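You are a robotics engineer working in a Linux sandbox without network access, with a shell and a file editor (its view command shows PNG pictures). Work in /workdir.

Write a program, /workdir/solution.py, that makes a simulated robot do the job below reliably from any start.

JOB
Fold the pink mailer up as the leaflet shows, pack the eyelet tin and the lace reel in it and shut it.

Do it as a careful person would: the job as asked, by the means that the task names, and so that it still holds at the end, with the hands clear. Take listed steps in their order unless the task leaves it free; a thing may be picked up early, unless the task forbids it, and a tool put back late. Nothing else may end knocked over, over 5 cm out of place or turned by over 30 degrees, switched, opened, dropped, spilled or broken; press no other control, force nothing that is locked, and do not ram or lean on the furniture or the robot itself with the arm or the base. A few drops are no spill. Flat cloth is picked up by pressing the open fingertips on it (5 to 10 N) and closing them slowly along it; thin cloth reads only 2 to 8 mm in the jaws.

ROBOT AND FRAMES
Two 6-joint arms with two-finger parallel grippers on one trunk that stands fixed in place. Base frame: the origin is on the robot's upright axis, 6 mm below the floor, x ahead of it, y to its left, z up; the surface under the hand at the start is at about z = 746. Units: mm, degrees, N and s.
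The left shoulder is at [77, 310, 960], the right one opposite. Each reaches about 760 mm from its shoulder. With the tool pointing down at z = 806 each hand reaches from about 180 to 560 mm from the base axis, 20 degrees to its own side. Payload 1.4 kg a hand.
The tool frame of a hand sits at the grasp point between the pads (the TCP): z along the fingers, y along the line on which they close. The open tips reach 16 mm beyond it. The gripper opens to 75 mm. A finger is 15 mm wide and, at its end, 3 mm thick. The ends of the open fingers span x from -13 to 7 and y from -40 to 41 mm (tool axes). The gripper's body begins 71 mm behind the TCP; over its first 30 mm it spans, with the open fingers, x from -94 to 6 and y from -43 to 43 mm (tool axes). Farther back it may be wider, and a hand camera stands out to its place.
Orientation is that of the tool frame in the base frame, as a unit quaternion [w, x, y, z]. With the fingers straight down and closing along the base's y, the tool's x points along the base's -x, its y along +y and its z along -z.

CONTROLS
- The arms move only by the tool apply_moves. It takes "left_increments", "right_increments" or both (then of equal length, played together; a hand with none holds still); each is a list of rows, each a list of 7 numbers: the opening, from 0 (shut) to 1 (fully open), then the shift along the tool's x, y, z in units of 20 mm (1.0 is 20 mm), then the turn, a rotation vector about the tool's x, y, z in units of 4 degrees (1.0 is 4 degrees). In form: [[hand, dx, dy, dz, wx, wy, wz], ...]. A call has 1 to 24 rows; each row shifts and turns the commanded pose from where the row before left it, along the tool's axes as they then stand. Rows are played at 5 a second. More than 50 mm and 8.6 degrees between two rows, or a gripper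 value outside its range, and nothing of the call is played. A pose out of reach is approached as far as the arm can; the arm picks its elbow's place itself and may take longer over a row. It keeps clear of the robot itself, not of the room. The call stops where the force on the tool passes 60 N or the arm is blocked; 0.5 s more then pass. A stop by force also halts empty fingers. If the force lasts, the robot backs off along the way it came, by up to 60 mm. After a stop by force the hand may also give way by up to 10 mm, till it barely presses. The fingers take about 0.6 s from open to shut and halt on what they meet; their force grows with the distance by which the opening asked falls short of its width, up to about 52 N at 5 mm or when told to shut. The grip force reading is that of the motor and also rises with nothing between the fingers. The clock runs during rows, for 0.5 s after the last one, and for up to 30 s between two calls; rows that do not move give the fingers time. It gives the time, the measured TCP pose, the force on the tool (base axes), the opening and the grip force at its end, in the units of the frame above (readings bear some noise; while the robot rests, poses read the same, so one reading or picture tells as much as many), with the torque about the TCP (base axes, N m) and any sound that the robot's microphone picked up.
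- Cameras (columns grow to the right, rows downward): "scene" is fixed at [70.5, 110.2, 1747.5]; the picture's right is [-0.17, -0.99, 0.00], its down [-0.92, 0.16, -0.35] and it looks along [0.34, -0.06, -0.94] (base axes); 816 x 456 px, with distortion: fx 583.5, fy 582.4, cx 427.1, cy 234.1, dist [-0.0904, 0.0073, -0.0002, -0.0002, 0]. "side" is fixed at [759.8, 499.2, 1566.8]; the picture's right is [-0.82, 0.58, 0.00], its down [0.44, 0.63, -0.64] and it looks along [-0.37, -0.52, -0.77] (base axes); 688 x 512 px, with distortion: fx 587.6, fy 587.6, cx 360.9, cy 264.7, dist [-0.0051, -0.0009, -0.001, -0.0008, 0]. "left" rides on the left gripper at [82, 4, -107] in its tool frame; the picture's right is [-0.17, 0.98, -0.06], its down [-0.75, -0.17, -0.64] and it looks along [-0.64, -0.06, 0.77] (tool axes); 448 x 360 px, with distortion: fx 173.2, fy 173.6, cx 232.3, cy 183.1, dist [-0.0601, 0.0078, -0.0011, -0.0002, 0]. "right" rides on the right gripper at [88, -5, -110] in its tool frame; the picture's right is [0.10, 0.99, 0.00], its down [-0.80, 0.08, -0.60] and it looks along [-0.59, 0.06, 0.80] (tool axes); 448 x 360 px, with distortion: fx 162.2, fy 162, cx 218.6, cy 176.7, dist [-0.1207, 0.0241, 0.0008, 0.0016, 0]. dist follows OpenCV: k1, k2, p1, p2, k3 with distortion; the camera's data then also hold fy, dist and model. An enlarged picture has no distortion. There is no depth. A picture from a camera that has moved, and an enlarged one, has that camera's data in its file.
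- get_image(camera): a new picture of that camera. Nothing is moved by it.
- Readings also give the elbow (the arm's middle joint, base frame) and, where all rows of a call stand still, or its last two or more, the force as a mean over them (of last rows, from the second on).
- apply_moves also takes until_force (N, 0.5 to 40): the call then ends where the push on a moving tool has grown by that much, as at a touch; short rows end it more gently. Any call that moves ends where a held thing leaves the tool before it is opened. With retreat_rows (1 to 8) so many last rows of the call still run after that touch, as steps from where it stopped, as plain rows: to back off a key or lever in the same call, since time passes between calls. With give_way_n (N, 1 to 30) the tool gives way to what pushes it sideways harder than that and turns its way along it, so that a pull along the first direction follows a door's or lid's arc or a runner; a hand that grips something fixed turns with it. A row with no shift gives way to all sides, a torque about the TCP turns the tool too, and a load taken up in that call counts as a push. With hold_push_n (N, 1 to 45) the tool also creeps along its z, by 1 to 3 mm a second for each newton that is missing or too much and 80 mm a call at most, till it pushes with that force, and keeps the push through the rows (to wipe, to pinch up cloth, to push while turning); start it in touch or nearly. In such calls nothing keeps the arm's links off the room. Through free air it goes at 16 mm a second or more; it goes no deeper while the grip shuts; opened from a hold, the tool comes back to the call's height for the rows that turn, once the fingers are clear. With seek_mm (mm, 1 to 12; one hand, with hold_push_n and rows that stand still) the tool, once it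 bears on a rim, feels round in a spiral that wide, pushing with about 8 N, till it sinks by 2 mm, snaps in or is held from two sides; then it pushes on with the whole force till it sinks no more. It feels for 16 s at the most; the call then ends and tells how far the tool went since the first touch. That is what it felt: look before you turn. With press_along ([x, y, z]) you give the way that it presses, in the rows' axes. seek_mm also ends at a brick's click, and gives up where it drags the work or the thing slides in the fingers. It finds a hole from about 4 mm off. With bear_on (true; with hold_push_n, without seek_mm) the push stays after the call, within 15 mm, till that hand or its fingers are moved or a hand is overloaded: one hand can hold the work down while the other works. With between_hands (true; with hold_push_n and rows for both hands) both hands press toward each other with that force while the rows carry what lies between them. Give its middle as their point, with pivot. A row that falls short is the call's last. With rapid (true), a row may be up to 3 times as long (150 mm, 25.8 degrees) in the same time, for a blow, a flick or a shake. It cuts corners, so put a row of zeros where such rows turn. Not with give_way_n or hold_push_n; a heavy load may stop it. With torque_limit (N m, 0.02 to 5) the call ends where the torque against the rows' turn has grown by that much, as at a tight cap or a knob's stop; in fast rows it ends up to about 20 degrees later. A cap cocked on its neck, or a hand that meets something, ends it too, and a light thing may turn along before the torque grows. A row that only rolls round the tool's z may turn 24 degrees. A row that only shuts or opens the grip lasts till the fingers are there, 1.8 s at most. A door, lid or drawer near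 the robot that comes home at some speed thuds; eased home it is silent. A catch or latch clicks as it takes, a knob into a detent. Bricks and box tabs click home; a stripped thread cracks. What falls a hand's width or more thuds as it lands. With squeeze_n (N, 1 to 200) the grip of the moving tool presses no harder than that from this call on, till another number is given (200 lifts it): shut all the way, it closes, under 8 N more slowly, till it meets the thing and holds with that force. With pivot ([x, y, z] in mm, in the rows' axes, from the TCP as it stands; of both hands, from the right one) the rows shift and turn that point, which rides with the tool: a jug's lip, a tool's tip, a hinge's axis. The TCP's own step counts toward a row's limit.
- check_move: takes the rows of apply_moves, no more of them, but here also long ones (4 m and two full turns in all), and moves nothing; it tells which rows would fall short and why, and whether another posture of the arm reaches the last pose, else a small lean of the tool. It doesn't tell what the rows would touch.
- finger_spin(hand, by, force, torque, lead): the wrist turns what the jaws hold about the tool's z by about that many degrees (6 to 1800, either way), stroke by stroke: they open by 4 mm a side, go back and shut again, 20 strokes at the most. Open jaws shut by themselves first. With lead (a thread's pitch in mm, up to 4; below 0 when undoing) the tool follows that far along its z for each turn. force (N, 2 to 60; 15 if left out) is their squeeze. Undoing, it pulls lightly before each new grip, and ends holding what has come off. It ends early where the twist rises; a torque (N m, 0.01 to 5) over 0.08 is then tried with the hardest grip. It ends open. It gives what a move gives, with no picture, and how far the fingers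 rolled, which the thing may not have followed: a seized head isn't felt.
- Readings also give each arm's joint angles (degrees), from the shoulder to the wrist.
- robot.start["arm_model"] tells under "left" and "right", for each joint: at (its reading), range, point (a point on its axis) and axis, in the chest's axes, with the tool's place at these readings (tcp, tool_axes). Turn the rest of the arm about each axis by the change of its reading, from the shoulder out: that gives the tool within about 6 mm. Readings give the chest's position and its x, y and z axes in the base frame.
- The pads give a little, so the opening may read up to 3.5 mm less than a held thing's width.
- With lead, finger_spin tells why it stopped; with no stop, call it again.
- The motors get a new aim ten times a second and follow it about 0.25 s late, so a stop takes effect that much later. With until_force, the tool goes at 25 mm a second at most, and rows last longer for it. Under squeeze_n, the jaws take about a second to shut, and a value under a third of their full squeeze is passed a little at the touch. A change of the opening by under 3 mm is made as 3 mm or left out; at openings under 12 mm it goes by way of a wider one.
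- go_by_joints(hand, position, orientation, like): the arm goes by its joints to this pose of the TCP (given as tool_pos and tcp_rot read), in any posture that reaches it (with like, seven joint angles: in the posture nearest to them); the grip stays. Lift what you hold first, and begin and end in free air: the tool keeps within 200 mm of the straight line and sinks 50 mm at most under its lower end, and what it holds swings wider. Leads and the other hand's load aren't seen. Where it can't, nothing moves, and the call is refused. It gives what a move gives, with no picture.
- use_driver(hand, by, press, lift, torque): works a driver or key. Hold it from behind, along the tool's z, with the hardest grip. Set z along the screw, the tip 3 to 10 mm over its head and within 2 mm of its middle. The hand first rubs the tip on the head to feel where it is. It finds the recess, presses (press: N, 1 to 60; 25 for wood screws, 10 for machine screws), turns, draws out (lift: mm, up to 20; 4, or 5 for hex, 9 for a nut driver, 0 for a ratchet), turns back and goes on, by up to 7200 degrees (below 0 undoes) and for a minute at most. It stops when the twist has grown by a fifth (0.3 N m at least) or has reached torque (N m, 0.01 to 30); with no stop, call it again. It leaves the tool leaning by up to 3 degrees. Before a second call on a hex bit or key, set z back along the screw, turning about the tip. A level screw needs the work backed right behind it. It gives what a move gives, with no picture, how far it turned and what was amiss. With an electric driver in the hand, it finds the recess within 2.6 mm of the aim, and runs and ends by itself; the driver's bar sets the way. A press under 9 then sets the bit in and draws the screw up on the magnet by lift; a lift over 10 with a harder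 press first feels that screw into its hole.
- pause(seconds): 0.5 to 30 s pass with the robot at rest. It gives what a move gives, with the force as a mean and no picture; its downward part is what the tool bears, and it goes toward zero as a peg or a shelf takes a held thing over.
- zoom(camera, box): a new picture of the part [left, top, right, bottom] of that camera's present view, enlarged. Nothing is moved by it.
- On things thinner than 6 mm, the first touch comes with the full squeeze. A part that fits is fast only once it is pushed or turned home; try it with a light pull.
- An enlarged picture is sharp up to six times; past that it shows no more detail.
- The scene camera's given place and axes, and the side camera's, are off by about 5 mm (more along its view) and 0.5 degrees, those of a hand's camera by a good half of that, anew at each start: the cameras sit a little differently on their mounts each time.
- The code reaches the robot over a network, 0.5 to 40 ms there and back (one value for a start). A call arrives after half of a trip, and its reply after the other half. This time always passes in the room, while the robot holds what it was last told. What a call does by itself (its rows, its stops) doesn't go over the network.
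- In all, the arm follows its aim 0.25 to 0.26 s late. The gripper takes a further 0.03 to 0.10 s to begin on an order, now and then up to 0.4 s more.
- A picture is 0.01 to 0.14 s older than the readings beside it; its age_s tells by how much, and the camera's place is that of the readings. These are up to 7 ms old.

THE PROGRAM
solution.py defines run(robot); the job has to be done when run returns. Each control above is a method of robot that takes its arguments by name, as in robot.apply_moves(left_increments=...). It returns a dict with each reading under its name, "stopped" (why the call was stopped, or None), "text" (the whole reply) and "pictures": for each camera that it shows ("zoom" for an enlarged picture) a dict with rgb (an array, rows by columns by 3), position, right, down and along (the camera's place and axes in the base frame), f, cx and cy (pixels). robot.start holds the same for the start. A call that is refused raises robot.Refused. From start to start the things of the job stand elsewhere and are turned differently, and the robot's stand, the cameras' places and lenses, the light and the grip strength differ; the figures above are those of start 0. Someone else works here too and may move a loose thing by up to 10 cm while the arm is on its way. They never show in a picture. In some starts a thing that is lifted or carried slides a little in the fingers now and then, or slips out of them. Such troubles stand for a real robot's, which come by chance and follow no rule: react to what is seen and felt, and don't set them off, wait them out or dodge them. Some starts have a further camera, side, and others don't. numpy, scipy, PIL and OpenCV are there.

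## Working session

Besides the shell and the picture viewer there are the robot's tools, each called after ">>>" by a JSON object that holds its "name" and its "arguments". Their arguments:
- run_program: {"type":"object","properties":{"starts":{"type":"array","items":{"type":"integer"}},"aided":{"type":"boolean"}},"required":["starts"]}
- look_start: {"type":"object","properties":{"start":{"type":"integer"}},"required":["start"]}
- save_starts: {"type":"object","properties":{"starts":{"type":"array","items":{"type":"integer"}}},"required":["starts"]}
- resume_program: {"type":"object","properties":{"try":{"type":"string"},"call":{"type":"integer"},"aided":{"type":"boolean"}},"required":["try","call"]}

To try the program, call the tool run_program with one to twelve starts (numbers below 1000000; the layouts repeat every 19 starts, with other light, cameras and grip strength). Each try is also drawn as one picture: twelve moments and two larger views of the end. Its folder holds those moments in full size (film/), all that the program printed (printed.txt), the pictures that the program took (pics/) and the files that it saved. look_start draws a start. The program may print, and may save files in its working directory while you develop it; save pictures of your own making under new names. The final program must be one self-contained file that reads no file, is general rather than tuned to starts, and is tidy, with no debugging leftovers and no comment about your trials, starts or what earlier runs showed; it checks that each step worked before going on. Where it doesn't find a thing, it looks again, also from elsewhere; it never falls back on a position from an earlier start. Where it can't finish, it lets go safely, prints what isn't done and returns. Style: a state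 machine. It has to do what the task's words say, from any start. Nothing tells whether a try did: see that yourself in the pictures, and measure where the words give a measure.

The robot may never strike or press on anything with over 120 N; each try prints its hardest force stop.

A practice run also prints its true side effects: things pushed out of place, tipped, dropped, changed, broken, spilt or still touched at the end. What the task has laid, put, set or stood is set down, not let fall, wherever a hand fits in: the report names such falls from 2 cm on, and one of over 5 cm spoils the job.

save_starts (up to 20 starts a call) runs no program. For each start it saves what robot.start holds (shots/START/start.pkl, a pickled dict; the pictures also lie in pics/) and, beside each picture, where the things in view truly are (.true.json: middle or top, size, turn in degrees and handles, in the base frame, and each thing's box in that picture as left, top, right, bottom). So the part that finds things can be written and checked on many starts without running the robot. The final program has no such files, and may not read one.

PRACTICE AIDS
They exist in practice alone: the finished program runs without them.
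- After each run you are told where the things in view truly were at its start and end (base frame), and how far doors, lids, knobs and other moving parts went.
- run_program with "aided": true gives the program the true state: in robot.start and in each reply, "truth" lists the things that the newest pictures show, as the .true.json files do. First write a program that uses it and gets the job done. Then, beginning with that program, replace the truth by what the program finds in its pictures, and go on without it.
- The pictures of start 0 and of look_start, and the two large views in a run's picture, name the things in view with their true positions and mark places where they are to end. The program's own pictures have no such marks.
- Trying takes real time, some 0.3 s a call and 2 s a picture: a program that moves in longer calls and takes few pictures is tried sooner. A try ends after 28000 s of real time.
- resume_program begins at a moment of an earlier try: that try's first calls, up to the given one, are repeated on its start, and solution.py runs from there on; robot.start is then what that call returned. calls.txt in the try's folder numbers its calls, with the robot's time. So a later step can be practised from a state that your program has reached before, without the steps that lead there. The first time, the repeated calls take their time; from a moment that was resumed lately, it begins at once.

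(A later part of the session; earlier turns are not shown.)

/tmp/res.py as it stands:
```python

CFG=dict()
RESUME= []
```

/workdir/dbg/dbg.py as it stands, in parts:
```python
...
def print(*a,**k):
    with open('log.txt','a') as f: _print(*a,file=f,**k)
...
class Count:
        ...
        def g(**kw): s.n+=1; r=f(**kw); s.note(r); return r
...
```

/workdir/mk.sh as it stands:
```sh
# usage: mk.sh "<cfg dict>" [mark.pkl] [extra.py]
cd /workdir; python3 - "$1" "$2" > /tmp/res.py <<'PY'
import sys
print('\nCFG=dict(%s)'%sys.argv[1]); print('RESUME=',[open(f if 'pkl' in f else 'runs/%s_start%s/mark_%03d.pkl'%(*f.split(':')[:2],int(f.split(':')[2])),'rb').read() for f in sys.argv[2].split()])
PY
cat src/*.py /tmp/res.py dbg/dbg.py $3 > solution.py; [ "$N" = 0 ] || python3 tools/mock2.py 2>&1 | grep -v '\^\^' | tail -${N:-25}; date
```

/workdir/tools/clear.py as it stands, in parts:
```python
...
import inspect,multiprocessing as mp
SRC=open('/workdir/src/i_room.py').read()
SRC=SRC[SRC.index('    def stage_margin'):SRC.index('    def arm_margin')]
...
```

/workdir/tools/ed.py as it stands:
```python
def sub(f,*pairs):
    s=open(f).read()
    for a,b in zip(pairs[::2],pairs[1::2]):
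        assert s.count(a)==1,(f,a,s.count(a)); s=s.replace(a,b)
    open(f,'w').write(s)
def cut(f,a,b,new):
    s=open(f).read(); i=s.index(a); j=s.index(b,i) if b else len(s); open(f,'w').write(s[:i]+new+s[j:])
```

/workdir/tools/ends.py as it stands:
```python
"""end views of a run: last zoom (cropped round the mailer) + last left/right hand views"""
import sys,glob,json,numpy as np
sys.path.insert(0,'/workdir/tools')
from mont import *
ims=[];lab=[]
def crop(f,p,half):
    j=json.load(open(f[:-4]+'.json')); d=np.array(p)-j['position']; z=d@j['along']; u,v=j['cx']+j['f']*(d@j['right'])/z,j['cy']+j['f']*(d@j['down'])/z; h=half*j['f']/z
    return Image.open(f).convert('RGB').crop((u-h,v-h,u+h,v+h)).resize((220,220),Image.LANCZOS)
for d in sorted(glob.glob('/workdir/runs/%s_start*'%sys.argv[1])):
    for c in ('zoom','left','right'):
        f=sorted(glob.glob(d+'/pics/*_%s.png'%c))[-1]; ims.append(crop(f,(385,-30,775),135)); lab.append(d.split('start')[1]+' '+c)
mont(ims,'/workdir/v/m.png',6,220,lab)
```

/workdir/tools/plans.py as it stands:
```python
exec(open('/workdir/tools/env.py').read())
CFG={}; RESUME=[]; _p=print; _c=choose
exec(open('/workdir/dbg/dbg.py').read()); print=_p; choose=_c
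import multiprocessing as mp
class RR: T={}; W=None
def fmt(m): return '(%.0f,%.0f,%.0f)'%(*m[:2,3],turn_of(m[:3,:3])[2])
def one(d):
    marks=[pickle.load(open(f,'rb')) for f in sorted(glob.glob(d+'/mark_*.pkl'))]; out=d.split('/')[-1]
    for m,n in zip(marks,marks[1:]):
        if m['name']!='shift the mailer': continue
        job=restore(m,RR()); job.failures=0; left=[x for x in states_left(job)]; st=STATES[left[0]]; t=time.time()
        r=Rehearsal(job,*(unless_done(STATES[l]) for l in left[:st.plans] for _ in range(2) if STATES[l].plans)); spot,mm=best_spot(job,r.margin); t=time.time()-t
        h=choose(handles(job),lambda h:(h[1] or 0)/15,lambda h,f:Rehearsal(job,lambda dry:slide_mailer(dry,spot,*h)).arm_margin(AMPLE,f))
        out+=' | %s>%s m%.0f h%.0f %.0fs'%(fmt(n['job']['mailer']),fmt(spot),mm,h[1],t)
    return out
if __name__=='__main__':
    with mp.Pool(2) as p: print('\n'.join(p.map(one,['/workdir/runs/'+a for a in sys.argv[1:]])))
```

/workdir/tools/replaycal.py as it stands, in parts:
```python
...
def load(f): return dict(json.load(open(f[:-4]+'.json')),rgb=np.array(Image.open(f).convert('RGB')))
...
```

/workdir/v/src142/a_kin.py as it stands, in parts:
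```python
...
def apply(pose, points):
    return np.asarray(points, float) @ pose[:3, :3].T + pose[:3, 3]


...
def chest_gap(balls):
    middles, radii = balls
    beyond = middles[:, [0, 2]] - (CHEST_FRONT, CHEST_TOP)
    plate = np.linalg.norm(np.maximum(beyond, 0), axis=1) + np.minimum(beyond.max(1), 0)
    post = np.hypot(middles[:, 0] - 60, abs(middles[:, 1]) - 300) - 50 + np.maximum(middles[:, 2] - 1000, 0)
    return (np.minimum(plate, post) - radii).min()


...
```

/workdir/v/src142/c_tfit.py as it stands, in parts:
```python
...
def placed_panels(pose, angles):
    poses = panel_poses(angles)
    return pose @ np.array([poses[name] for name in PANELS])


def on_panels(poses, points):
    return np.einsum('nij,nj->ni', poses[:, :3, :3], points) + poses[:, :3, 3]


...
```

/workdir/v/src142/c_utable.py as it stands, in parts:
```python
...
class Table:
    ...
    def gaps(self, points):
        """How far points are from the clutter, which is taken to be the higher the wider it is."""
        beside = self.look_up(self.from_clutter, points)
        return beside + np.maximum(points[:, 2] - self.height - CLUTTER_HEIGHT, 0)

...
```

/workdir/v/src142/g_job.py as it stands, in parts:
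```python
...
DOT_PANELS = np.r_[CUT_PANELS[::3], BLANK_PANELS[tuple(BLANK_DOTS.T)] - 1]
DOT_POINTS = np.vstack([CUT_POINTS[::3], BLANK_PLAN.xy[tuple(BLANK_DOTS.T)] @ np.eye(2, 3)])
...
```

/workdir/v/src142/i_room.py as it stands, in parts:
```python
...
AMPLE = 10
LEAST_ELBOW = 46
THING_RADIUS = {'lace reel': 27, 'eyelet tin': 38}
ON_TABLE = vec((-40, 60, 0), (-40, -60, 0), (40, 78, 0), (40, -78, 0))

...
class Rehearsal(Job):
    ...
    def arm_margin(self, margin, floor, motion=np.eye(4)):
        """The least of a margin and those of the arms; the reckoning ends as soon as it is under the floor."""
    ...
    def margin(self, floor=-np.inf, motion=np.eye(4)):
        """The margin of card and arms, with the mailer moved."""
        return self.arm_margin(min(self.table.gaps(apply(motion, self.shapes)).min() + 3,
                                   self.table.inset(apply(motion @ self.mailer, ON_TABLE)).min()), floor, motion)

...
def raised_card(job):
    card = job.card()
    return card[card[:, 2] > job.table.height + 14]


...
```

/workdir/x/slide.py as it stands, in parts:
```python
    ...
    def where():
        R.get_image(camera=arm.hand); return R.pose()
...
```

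```bash
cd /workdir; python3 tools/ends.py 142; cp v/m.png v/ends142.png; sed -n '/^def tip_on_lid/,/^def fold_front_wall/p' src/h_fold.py
```

```text
def tip_on_lid(job, arm):
    """Presses the back wall flat, so that the base rocks up off the table."""
    hinge, start = Hinge((49, 15 * arm.sign), (1, 0), 61), job.angles['back']
    arm.to(hinge.place(start, 50, 12) + 60 * EZ, along(arm, 38), CORNER + 16 * arm.sign * EY, 29, pace=40)
    arm.to(hinge.place(start, 50, 12))
    for angle in np.linspace(start, 0, 9):
        arm.to(hinge.place(angle, 50, CARD / 2), pace=6)
    arm.to(force=-10 * EZ, rows=2)


def raise_front_wall(job):
    """Takes the front wall in the air, and keeps it up while the base comes down again."""
    body, arm, holder = job.body, job.right, job.left

    def hold(base, wall, out=42):
        return vec(49 - 98 * cos(base) - out * cos(wall), 36 * arm.sign, 98 * sin(base) + out * sin(wall))

    tip_on_lid(job, holder)
    start, steep = job.angles['back'], 60
    job.angles.update(base=start)
    body.play()
    rotation = along(arm, 35, 90 - steep)
    arm.to(hold(start, start) + 55 * vec(-cos(steep), 0, sin(steep)), rotation, PINCH, 60, pace=40)
    arm.to(hold(start, start), pace=15)
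    body.play(squeeze_n=200)
    for angle in np.linspace(start, steep, 5):
        arm.to(hold(angle, angle), grip=np.interp(angle, (start, steep), (60, 20)))
    pinch(body, arm, None, 22)
    let_up(holder)
    job.stand_back(holder)
    body.play()
    for share in np.linspace(0, 1, 12):
        wall = steep + share * (95 - steep)
        arm.to(hold(steep * (1 - share), wall), along(arm, 35, 90 - wall), force=-3 * share * EZ)
    job.angles.update(base=0, back=start)
    body.play()
    arm.to(hold(0, 78), along(arm, 35, 12))
    leave_pinch(arm, 50)
    job.angles['front'] = 55


def hold_base(job, arm):
    press_down(arm, 28, 5 * arm.sign, 26, along(arm, 38, -11))
    arm.to(force=(-2, 0, -15))
    job.body.play()
    job.angles['base'] = 0


def set_base_down(job):
    """Rocks a mailer that has tipped on its lid back. If it tips again, its back wall is bent up further."""
    holder = min(job.left, job.right, key=lambda arm: job.angles[arm.hand + ' outer'] > 20)
    hold_base(job, holder)
    if job.failures:
        bend_back_wall(job, job.other(holder))
    let_up(holder)


def fold_front_wall(job):
```

View /workdir/v/ends142.png

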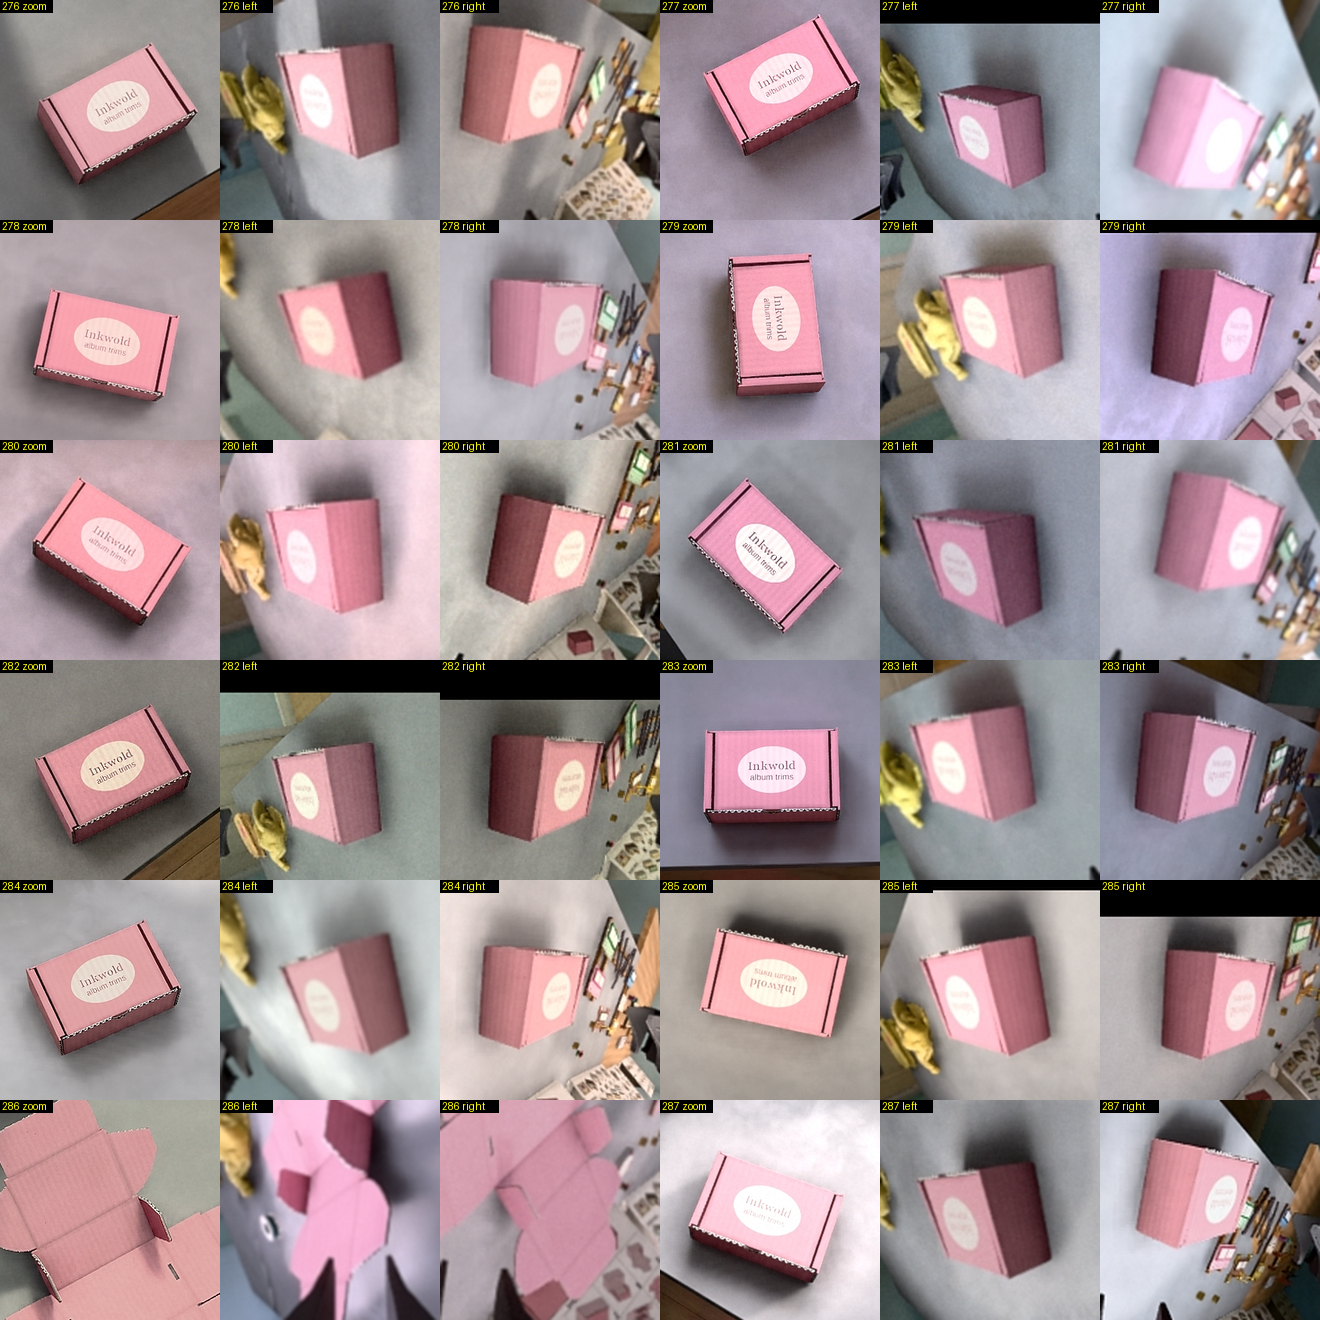

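View /workdir/runs/142_start286/film.png

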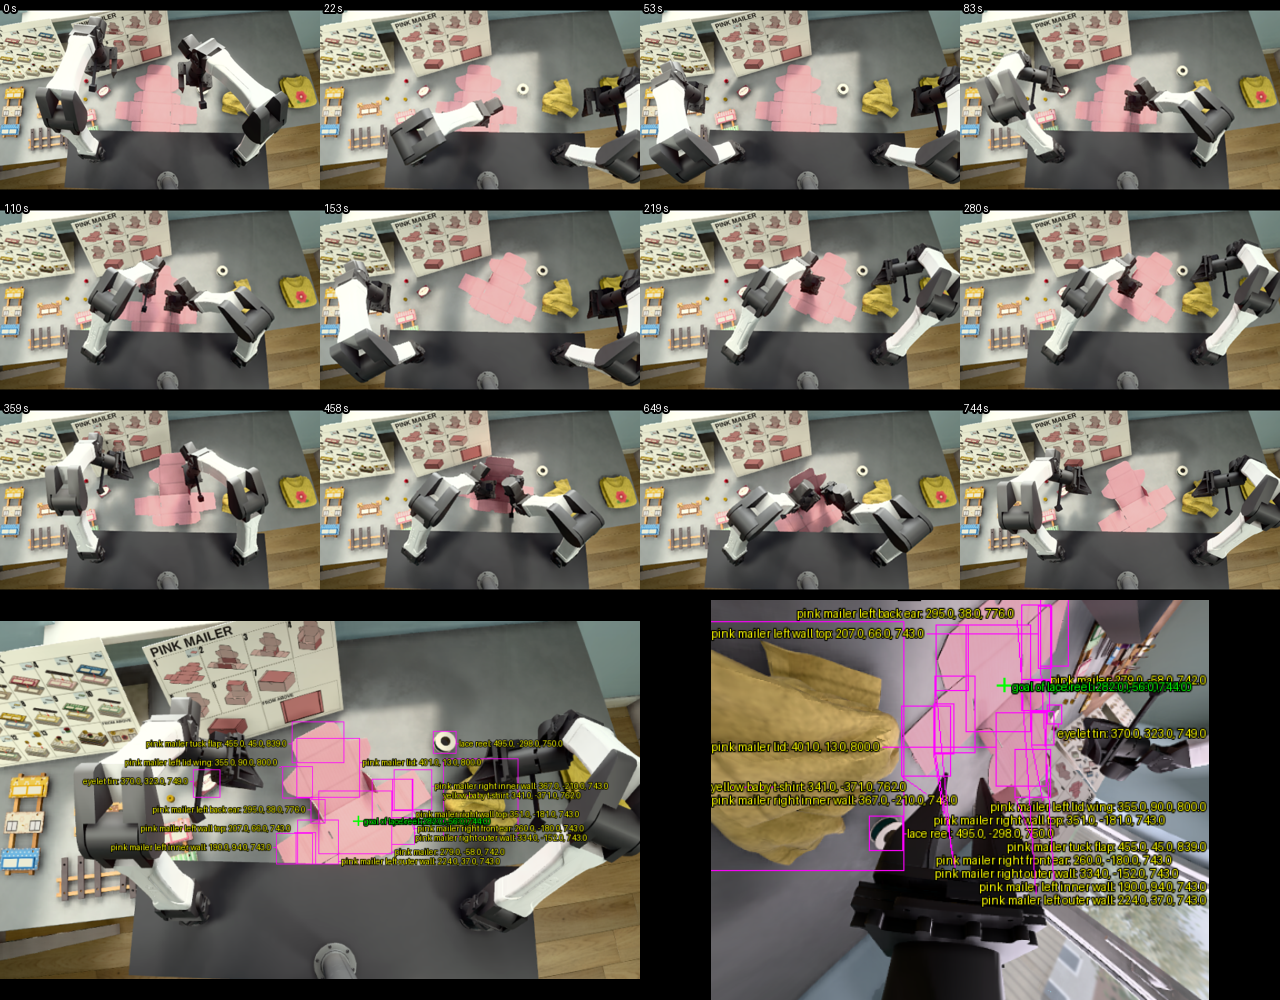

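```bash
cd /workdir; grep -n "def choose" -A12 dbg/dbg.py | cut -c1-260; sed -n '/^class Count/,/^def fat/p' dbg/dbg.py | cut -c1-260 | head -40; sed -n 255,329p runs/142_start286/calls.txt | awk '{printf "%s:%s ",$1,substr($4,1,1)}'
```

```text
88:def choose(options,cost,margin):
89-    t=time.process_time(); o,m=_choose(options,cost,margin); f=traceback.extract_stack()[-2].name
90-    if any(g.name=='preparations' for g in traceback.extract_stack()) and f!='best_spot': return o,m
91-    print('  choose',f,'(%.0f,%.0f,%.0f)'%(*o[:2,3],turn_of(o[:3,:3])[2]) if f=='best_spot' else '%s h%.0f l%.0f w%.0f a%.0f'%o[:5] if isinstance(o,Grasp) else '%s h%.0f l%.0f w%.0f a%.0f'%o[0][:5]+' to %s %.0f'%(o[1][:2],o[3]) if f=='set_aside' else getatt
92-def mark(job,name):
93-    R=job.robot; T=job.table
94-    d=dict(job={k:v for k,v in job.__dict__.items() if k not in('robot','body','left','right','overview','table','things')},things={k:t and tuple(t) for k,t in job.things.items()},table=T and (T.height,*(cv2.imencode('.png',m.astype('u1'))[1] for m in (T.cl
95-    pickle.dump(d,open('mark_%03d.pkl'%R.n,'wb')); print('MARK',R.n,name,'t=%.0f'%R.t)
96-def restore(d,R):
97-    job=Job.__new__(Job); job.clicked={h for h in HANDS if d['job']['angles'][h+' outer']>80}; job.tries=Counter(); job.failures=0; job.held=None; job.missed_at=np.zeros(3); job.match=1; job.seen=dict(d['job']['angles']); job.__dict__.update(d['job']); job.
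98-    job.things={k:t and Thing(*t) for k,t in d['things'].items()}; T=job.table=Table.__new__(Table); T.height=d['table'][0]; T.clutter,off=(cv2.imdecode(m,0) for m in d['table'][1:]); T.from_clutter,T.from_edge=distance_from(T.clutter),distance_from(off)
99-    b=job.body=Body.__new__(Body); b.robot=R; b.news=''; b.arms={h:Arm.__new__(Arm) for h in HANDS}
100-    for h in HANDS: b.arms[h].__dict__.update(d['arms'][h])
class Count:
    def __init__(s,robot): s.robot=robot; s.start=robot.start; s.n=0; s.Refused=robot.Refused; s.T={}; s.new={}; s.t=0; s.W=None; s.note(robot.start); s.trace=(); s.side=None
    def note(s,r):
        s.t=r.get('t',s.t)
        for t in r.get('truth',[]):
            if 'now' in t or 'now' not in s.T.get(t['name'],{}): s.T[t['name']]=s.new[t['name']]=t
        ex=[l for l in r.get('text','').split('\n') if l and not l.startswith(('stops so far','t:','left_','right_','chest')) and 'joints allow' not in l]
        if ex and s.n and 'pictures' not in r or ex and not r.get('pictures'): print('  TEXT',s.n,[e[:150] for e in ex])
    def __getattr__(s,k):
        f=getattr(s.robot,k)
        def g(**kw): s.n+=1; r=f(**kw); s.note(r); return r
        return g
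    def angles(s,new=False): return {k:t['now'] for n,t in (s.new if new else s.T).items() if (k:=TRUE.get(n)) and 'now' in t}
    def pose(s,name='pink mailer'):
        m=s.T[name]; return (np.eye(4) if s.W is None else s.W)@frame(turn(EZ*(m['yaw']+90*(name=='pink mailer'))),m['centre'])
def side_zoom(job,half=150,p=(20,0,50)):
    R=job.robot; box=apply(job.mailer,vec(*p)+half*np.array([(1,0,0),(-1,0,0),(0,1,0),(0,-1,0),(0,0,1),(0,0,-1)]))
    if R.side is None: job.scene(box)
    else: R.zoom(camera='side',box=R.side.box_round(box))
def peek(job,cams=('left','right'),tag=''):
    R=job.robot
    if cams: R.new={}
    for c in cams:
        if c=='side': side_zoom(job,*CFG.get('zoom',()))
        else: R.get_image(camera=c)
    if 'pink mailer' in R.T:
        d=inverse(job.mailer)@R.pose(); print('     ==',tag,R.n,d[:3,3].round(),'%.0f'%turn_of(d[:3,:3])[2],R.T['pink mailer']['tilt'] or '',short(R.angles(True)))
_play=Body.play
def play(s,**o):
    f=traceback.extract_stack()[-2]; k=CFG.get('fine',{}).get(f.name)
    while k and max(len(a.queue) for a in s.arms.values())>k:
        keep={h:(a.queue[k:],a.goal,a.force) for h,a in s.arms.items()}
        for a in s.arms.values(): a.queue=a.queue[:k]
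        _play(s,**o); o={}; print('  fine',*['%s %s w%.0f'%(h[0],a.place().round(),a.width) for h,a in s.arms.items()],end=''); peek(JOB,['side'])
        for h,a in s.arms.items(): a.queue=keep[h][0]
    mv=[a for a in s.arms.values() if a.queue]; _play(s,**o)
    if s.robot.trace and mv:
        f=traceback.extract_stack()[-2]
        if f.name=='look': return
        fm=lambda v,k='%.0f':','.join(k%x for x in v)
255:a 256:a 257:p 258:a 259:a 260:a 261:z 262:g 263:g 264:a 265:a 266:a 267:a 268:p 269:a 270:a 271:z 272:g 273:g 274:a 275:a 276:a 277:a 278:z 279:g 280:g 281:a 282:a 283:a 284:a 285:p 286:a 287:a 288:a 289:z 290:g 291:g 292:a 293:a 294:a 295:a 296:p 297:a 298:a 299:z 300:g 301:g 302:a 303:a 304:a 305:a 306:z 307:g 308:g 309:a 310:a 311:a 312:a 313:p 314:a 315:a 316:a 317:z 318:g 319:g 320:a 321:a 322:a 323:a 324:p 325:a 326:a 327:z 328:g 329:g 
```

```bash
cd /workdir; python3 - <<'E'
exec(open('tools/ed.py').read())
sub('dbg/dbg.py',"    if any(g.name=='preparations' for g in traceback.extract_stack()) and f!='best_spot': return o,m","    if f=='way_to' or any(g.name=='preparations' for g in traceback.extract_stack()) and f!='best_spot': return o,m")
E
N=0 sh mk.sh "trace=('lift the front',),cams=('side','right'),stop=('stand the front',)" ""
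```

```text
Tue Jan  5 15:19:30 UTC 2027
```

>>> {"name": "run_program", "arguments": {"starts": [286], "aided": true}}

```text
start 286: the program ran to its end; ended at 946 s after 467 calls; force stops 0; side effects: none; picture: runs/143_start286/film.png
truly, at the start (base frame, mm): pink mailer middle [266.0, 50.0, 742.0], turned -93.0 degrees; eyelet tin middle [370.0, 323.0, 749.0], turned -50.0 degrees; pink mailer inside top [270.0, 50.0, 744.0], turned -93.0 degrees; lace reel middle [392.0, -189.0, 750.0], turned 140.0 degrees; pink mailer right back ear middle [340.0, -50.0, 742.0], turned to 0.0 degrees (shut 90.0, open 0.0); pink mailer right wall top middle [259.0, -92.0, 742.0], turned to -0.0 degrees (shut 90.0, open 0.0); pink mailer right outer wall middle [261.0, -59.0, 742.0], turned to -0.0 degrees (shut 90.0, open 0.0); pink mailer right inner wall middle [258.0, -125.0, 742.0], turned to -0.0 degrees (shut 90.0, open 0.0); pink mailer right lid wing middle [419.0, -46.0, 742.0], turned to 0.0 degrees (shut 90.0, open 0.0); pink mailer left inner wall middle [275.0, 226.0, 742.0], turned to -0.0 degrees (shut 90.0, open 0.0); pink mailer left wall top middle [273.0, 193.0, 742.0], turned to -0.0 degrees (shut 90.0, open 0.0); pink mailer left back ear middle [349.0, 143.0, 742.0], turned to 0.0 degrees (shut 90.0, open 0.0); pink mailer back wall middle [346.0, 46.0, 742.0], turned to -0.0 degrees (shut 90.0, open 0.0); rose button middle [425.0, 421.0, 749.0], turned 145.0 degrees; thumb nut middle [328.0, 418.0, 747.0], turned 141.0 degrees; pink mailer right front ear middle [184.0, -42.0, 742.0], turned to -0.0 degrees (shut 90.0, open 0.0)
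truly, at the end (base frame, mm): pink mailer middle [413.0, -38.0, 743.0], turned -84.0 degrees; eyelet tin middle [370.0, 323.0, 749.0], turned -50.0 degrees; pink mailer inside top [417.0, -38.0, 744.0], turned -84.0 degrees; lace reel middle [494.0, -297.0, 750.0], turned 119.0 degrees; pink mailer right inner wall middle [431.0, -213.0, 744.0], turned to 0.1 degrees (shut 90.0, open 0.0); pink mailer left inner wall middle [396.0, 137.0, 744.0], turned to 1.1 degrees (shut 90.0, open 0.0); pink mailer right wall top middle [428.0, -180.0, 743.0], turned to 0.2 degrees (shut 90.0, open 0.0); pink mailer left wall top middle [399.0, 104.0, 743.0], turned to 1.0 degrees (shut 90.0, open 0.0); yellow baby t-shirt middle [341.0, -371.0, 762.0], its own corners (two of the hem, then the upper outer ends) [[293.0, -458.0, 743.0], [340.0, -437.0, 763.0], [446.0, -436.0, 744.0], [291.0, -285.0, 742.0]], the middle of its top edge [431.0, -387.0, 749.0], 26% lying open; mailer leaflet middle [607.0, 201.0, 874.0], turned -71.0 degrees; pink mailer left lid wing middle [527.0, 63.0, 821.0], turned to 0.2 degrees (shut 90.0, open 0.0); pink mailer left back ear middle [459.0, 42.0, 778.0], turned to 89.5 degrees (shut 90.0, open 0.0); pink mailer right outer wall middle [424.0, -147.0, 743.0], turned to 0.8 degrees (shut 90.0, open 0.0); pink mailer left outer wall middle [403.0, 70.0, 743.0], turned to -0.0 degrees (shut 90.0, open 0.0); pink mailer right front ear middle [354.0, -141.0, 763.0], turned to 0.9 degrees (shut 90.0, open 0.0); pink mailer right back ear middle [474.0, -108.0, 778.0], turned to 88.6 degrees (shut 90.0, open 0.0)
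truly, parts that move: pink mailer right back ear turns from 90 (shut) to 0 (open) degrees: 0 at the start, 0 to 172 on the way, 88.6 at the end; pink mailer right wall top turns from 90 (shut) to 0 (open) degrees: -0 at the start, -0 to 0.2 on the way, 0.2 at the end; pink mailer right outer wall turns from 90 (shut) to 0 (open) degrees: -0 at the start, -0 to 1.1 on the way, 0.8 at the end; pink mailer right inner wall turns from 90 (shut) to 0 (open) degrees: -0 at the start, -0.1 to 0.1 on the way, 0.1 at the end; pink mailer right lid wing turns from 90 (shut) to 0 (open) degrees: 0 at the start, 0 to 0.5 on the way, 0.4 at the end; pink mailer left inner wall turns from 90 (shut) to 0 (open) degrees: -0 at the start, -1.2 to 1.3 on the way, 1.1 at the end; pink mailer left wall top turns from 90 (shut) to 0 (open) degrees: -0 at the start, -1.2 to 1.2 on the way, 1 at the end; pink mailer left back ear turns from 90 (shut) to 0 (open) degrees: 0 at the start, 0 to 172 on the way, 89.5 at the end
```

```bash
cd /workdir; cp v/solution_142.py solution.py; grep -v "^fit\|thing\|shift_mailer" runs/143_start286/log.txt | sed -n '/raise the back/,$p' | sed 's/ [lr]\(be\|fe\|o\|t\|i\|w\)=-\?[0-9]*//g' | cut -c1-190 | head -70; grep "best_spot" runs/143_start286/log.txt | tr -d '\n' | sed 's/  choose best_spot//g'
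```

```text
MARK 186 raise the back wall t=289
  see 199 (377,-52,-34) back=20
MARK 199 raise the back wall t=324
  see 212 (377,-52,-34) back=36 TRUE flap=-0
  choose best_spot (290,-30,35) m=10 1s
MARK 212 shift the mailer t=360
  see 221 (294,-27,34)  TRUE flap=-0
MARK 221 lift the front wall t=384
raise_fr l 99,15,1 off -3,3,-2 F 0.0,0.0,-10.0 w30 |     ==  225 [ 5. -0. 17.] -0 20 back=20
raise_fr r -61,-36,86 off -1,0,1 F 0.0,0.0,0.0 w60 |     ==  228 [ 5. -0. 18.] -0 20 back=20
pinch r -21,-36,121 off -1,1,-1 F 0.0,0.0,0.0 w0 |     ==  231 [ 5. -0. 18.] -0 20 back=20
lift the front wall: the right fingers missed the card
TROUBLE 30.0 0.5 [('raise_front_wall', 'pinch(body, arm, None, 22)'), ('pinch', "raise Trouble(f'the {arm.hand} fingers missed the card')")]
let_go r -39,-84,220 off -1,-0,-4 F 0.0,0.0,0.0 w30 |     ==  235 [ 5. -0. 18.] -0 20 back=20
let_go l 81,68,113 off -3,1,-1 F 0.0,0.0,0.0 w74 |     ==  238 [ 4. -1. 17.] -0 20 back=27
  see 243 (296,-27,34) base=19 front=-6 back=21 TRUE lid=0 flap=-0 POSE [ 3.  1. 18.] -0 tilt 20
MARK 243 set the base down t=416
  see 249 (294,-28,34) base=3 back=28 TRUE lid=-0 flap=-0
  choose best_spot (370,-50,0) m=10 0s
MARK 249 shift the mailer t=430
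  see 257 (372,-53,0)
MARK 257 raise the back wall t=449
  see 268 (371,-53,-0) back=32
  choose best_spot (290,-50,35) m=4 2s
MARK 268 shift the mailer t=482
  see 276 (294,-48,34) flap=-4 TRUE lid=0
  choose best_spot (300,-30,35) m=6 2s
MARK 276 lift the front wall t=503
raise_fr l 99,15,1 off -4,4,-1 F 0.0,0.0,-10.0 w29 |     ==  280 [ 4.  0. 17.] 1 20 back=19
raise_fr r -69,-36,75 off -0,-2,1 F 0.0,0.0,0.0 w60 |     ==  283 [ 3. -1. 16.] 1 19 back=18
pinch r -21,-36,121 off -1,-1,0 F 0.0,0.0,0.0 w0 |     ==  286 [ 4.  0. 17.] 1 20 back=19
lift the front wall: the right fingers missed the card
TROUBLE 29.0 0.0 [('raise_front_wall', 'pinch(body, arm, None, 22)'), ('pinch', "raise Trouble(f'the {arm.hand} fingers missed the card')")]
let_go r -39,-86,222 off -1,1,1 F 0.0,0.0,0.0 w30 |     ==  290 [ 4.  0. 17.] 1 20 back=19
let_go l 80,69,114 off -2,2,-0 F 0.0,0.0,0.0 w74 |     ==  293 [ 2. -1. 17.] 1 20 back=26
  see 298 (294,-50,34) base=17 front=-4 back=16 TRUE lid=-0 POSE [ 3.  1. 17.] -0 tilt 20
MARK 298 set the base down t=538
  see 309 (284,-49,28) base=0 flap=-14 TRUE lid=-0 flap=-0
  choose best_spot (380,-30,-5) m=10 0s
MARK 309 shift the mailer t=571
  see 317 (380,-34,-4)
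  choose best_spot (370,-50,0) m=10 0s
MARK 317 raise the back wall t=590
  see 328 (380,-34,-4) back=40
  choose best_spot (290,-30,35) m=10 1s
MARK 328 shift the mailer t=623
  see 337 (297,-21,31)  TRUE lid=0 flap=-0
  choose best_spot (290,-30,35) m=10 2s
MARK 337 shift the mailer t=645
  see 345 (293,-27,36)  TRUE lid=0 flap=-0
MARK 345 lift the front wall t=662
raise_fr l 99,15,1 off -2,3,-2 F 0.0,0.0,-10.0 w28 |     ==  349 [ 4. -0. 17.] -0 20 back=19
raise_fr r -57,-36,91 off -1,-2,2 F 0.0,0.0,0.0 w60 |     ==  352 [ 4. -0. 17.] -0 20 back=19
pinch r -21,-36,121 off -1,-2,-0 F 0.0,0.0,0.0 w0 |     ==  355 [ 4. -0. 17.] -0 20 back=19
lift the front wall: the right fingers missed the card
TROUBLE 28.5 0.0 [('raise_front_wall', 'pinch(body, arm, None, 22)'), ('pinch', "raise Trouble(f'the {arm.hand} fingers missed the card')")]
let_go r -39,-87,221 off -0,-3,0 F 0.0,0.0,0.0 w30 |     ==  359 [ 4. -0. 17.] -0 20 back=19
let_go l 81,69,113 off 0,1,-2 F 0.0,0.0,0.0 w74 |     ==  362 [ 1. -1. 17.] 1 20 back=27
  see 367 (293,-31,38) base=17 front=-5 back=17 TRUE lid=-0 POSE [ 4.  2. 17.] -1 tilt 20
MARK 367 set the base down t=694
  see 378 (283,-31,32) base=2 TRUE lid=-0
  choose best_spot (300,-30,35) m=8 2s
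MARK 378 shift the mailer t=727
  see 386 (299,-29,35)  TRUE lid=-0
  choose best_spot (300,-30,35) m=10 2s
MARK 386 lift the front wall t=746
raise_fr l 99,15,1 off -0,4,-1 F 0.0,0.0,-10.0 w30 |     ==  390 [11.  0. 29.] 0 35 back=34
raise_fr r -71,-36,72 off -0,-2,2 F 0.0,0.0,0.0 w60 |     ==  393 [11.  0. 29.] 0 35 back=34
pinch r -21,-36,121 off -4,-3,-1 F 0.0,0.0,0.0 w3 |     ==  396 [24. -0. 41.] 0 56 front=6 back=56
raise_fr l 158,170,130 off 2,3,1 F 0.0,0.0,0.0 w30 |     ==  399 [24. -0. 42.] 0 56 front=6 back=56
 (350,-50,-20) m=-3 5s (350,-50,-25) m=-2 5s (350,-50,-20) m=-3 4s (350,-50,-20) m=-3 4s (380,-50,-35) m=10 2s (290,-30,35) m=10 1s (370,-50,0) m=10 0s (290,-50,35) m=4 2s (300,-30,35) m=6 2s (380,-30,-5) m=10 0s (370,-50,0) m=10 0s (290,-30,35) m=10 1s (290,-30,35) m=10 2s (300,-30,35) m=8 2s (300,-30,35) m=10 2s (370,-30,0) m=10 0s (370,-50,0) m=10 0s (370,-50,0) m=10 0s (420,-10,0) m=8 4s (410,-30,5) m=8 4s
```

```bash
cd /workdir; grep -n "CHEST" src/a_kin.py src/d_arm.py | head; sed -n '/^def chest_gap/,/^def /p' src/a_kin.py; grep -n "DOT_POINTS" src/b_card.py src/c_*.py | head -3; python3 - <<'E'
exec(open('/workdir/tools/env.py').read())
rows=[]
for d in sum((glob.glob('/workdir/runs/%s_start*'%r) for r in ('118','127','128','134','141','143')),[]):
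    for f in sorted(glob.glob(d+'/mark_*.pkl')):
        m=pickle.load(open(f,'rb')); j=m['job']
        if j['mailer'] is None or not any(k in m['name'] for k in ('lift the front','outer','stand the front','front ear')): continue
        c=on_panels(placed_panels(j['mailer'],j['angles'])[DOT_PANELS],DOT_POINTS)
        t=on_panels(placed_panels(j['mailer'],dict(j['angles'],base=j['angles']['back']))[DOT_PANELS],DOT_POINTS); t=t[t[:,2]>j['mailer'][2,3]+14]
        rows.append((round(c[:,0].min()),round(t[:,0].min()),d.split('/')[-1],f[-7:-4],m['name']))
for r in sorted(rows)[:14]: print(*r)
E
```

```text
src/a_kin.py:111:CHEST_FRONT, CHEST_TOP = 150, 835
src/a_kin.py:132:    beyond = middles[:, [0, 2]] - (CHEST_FRONT, CHEST_TOP)
src/d_arm.py:11:CHEST_ROOM = 22
src/d_arm.py:136:            if chest_gap(arm_balls(self.hand, aim, self.grip)) > CHEST_ROOM:
def chest_gap(balls):
    middles, radii = balls
    beyond = middles[:, [0, 2]] - (CHEST_FRONT, CHEST_TOP)
    plate = np.linalg.norm(np.maximum(beyond, 0), axis=1) + np.minimum(beyond.max(1), 0)
    post = np.hypot(middles[:, 0] - 60, abs(middles[:, 1]) - 300) - 50 + np.maximum(middles[:, 2] - 1000, 0)
    return (np.minimum(plate, post) - radii).min()


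def arm_gap(one, other):
138 155 143_start286 345 lift the front wall
145 157 143_start286 276 lift the front wall
145 162 143_start286 221 lift the front wall
147 157 143_start286 386 lift the front wall
172 202 127_start197 166 lift the front wall
175 198 141_start254 154 lift the front wall
188 204 141_start262 288 lift the front wall
189 223 118_start66 192 lift the front wall
195 228 141_start256 211 lift the front wall
205 237 127_start199 191 lift the front wall
210 247 128_start195 189 lift the front wall
213 242 127_start191 209 lift the front wall
216 250 141_start252 188 lift the front wall
217 246 127_start201 201 lift the front wall
```

```bash
cd /workdir; python3 - <<'E'
exec(open('tools/ed.py').read())
sub('src/i_room.py','''        """The margin of card and arms, with the mailer moved."""
        return self.arm_margin(min(self.table.gaps(apply(motion, self.shapes)).min() + 3,
''','''        """The margin of card and arms, with the mailer moved. Only card that stays flat may lie under the chest."""
        card = apply(motion, self.shapes)
        swing = np.where(card[:, 2] > self.table.height + RAISED, 35, -100)
        return self.arm_margin(min(self.table.gaps(card).min() + 3, chest_gap((card, swing)),
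''','''card[card[:, 2] > job.table.height + 14]''','''card[card[:, 2] > job.table.height + RAISED]''','''LEAST_ELBOW = 46
''','''LEAST_ELBOW = 46
RAISED = 14
''')
E
timeout 550 python3 tools/plans.py 143_start286 141_start254 127_start191 118_start39 127_start197 118_start66 | fold -w 230; python3 tools/map.py 143:286:212 127:191:209
```

```text
143_start286 | (350,-47,-20)>(350,-50,-20) m-3 h10 6s | (353,-48,-25)>(350,-50,-25) m-2 h10 6s | (377,-52,-34)>(380,-50,-35) m10 h10 2s | (294,-27,34)>(340,-50,-20) m1 h10 2s | (372,-53,0)>(370,-50,0) m10 h10 0s | (294,-48,34)>(35
0,-50,-20) m-3 h10 2s | (380,-34,-4)>(380,-30,-5) m10 h10 0s | (297,-21,31)>(330,-50,-10) m4 h10 2s | (293,-27,36)>(330,-50,-10) m3 h10 2s | (299,-29,35)>(350,-70,-20) m-2 h10 2s | (374,-32,0)>(370,-30,0) m10 h10 0s | (421,-13,1)>
(420,-10,0) m8 h10 5s | (415,-30,6)>(410,-30,5) m8 h10 4s
141_start254 | (300,-90,15)>(300,-90,15) m3 h10 6s | (343,-49,0)>(340,-50,0) m10 h10 0s | (312,-66,25)>(320,-70,30) m10 h10 2s | (370,-28,0)>(370,-30,0) m10 h10 0s | (404,-84,6)>(400,-90,5) m7 h10 4s | (411,-68,-6)>(410,-70,-5) m4
 h10 6s | (399,-29,-0)>(400,-30,0) m10 h10 0s | (388,-25,5)>(390,-30,5) m10 h10 0s | (372,-27,1)>(370,-30,0) m10 h10 0s
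127_start191 | (339,-66,-5)>(340,-70,-5) m5 h10 6s | (340,-69,-5)>(340,-70,-5) m5 h10 5s | (349,-48,-20)>(350,-50,-20) m6 h10 5s | (423,-30,1)>(420,-30,0) m10 h10 2s | (389,-29,0)>(390,-30,0) m10 h10 0s
118_start39 | (369,-47,-30)>(370,-50,-30) m10 h10 5s | (351,-49,-14)>(350,-50,-15) m7 h10 4s | (411,-48,6)>(410,-50,5) m10 h10 5s | (412,-30,1)>(420,-10,-10) m3 h10 7s | (421,-48,0)>(390,-30,0) m10 h10 0s | (438,-49,1)>(390,-30,0)
 m10 h10 0s | (441,-31,-20)>(390,-30,0) m10 h10 0s
127_start197 | (299,-71,15)>(300,-70,15) m3 h10 6s | (339,-49,0)>(340,-50,0) m10 h10 1s | (309,-27,25)>(320,-30,30) m10 h10 1s | (383,-33,1)>(380,-30,0) m10 h10 0s | (412,-65,0)>(400,-70,5) m10 h10 3s | (358,-52,0)>(360,-50,0) m10
 h10 1s
118_start66 | (320,-72,20)>(320,-70,20) m10 h10 4s | (411,-68,10)>(410,-70,10) m7 h10 6s | (405,-30,-0)>(410,-30,0) m10 h10 0s
```

View /workdir/v/m.png

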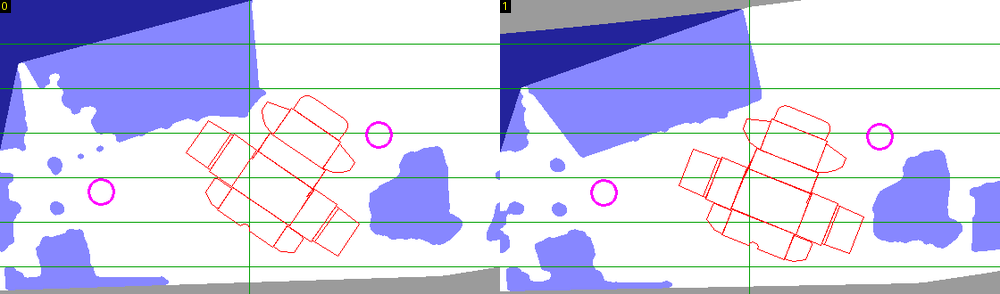

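```bash
cd /workdir; Q=1 N=3 timeout 500 sh mk.sh "" ""; cat src/*.py > solution.py; python3 -c "import solution; print('ok')"; cp solution.py v/solution_144.py; rm -rf v/src144; cp -r src v/src144
```

```text
end
left: [] 
mock time 802
ok
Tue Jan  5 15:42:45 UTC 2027
```

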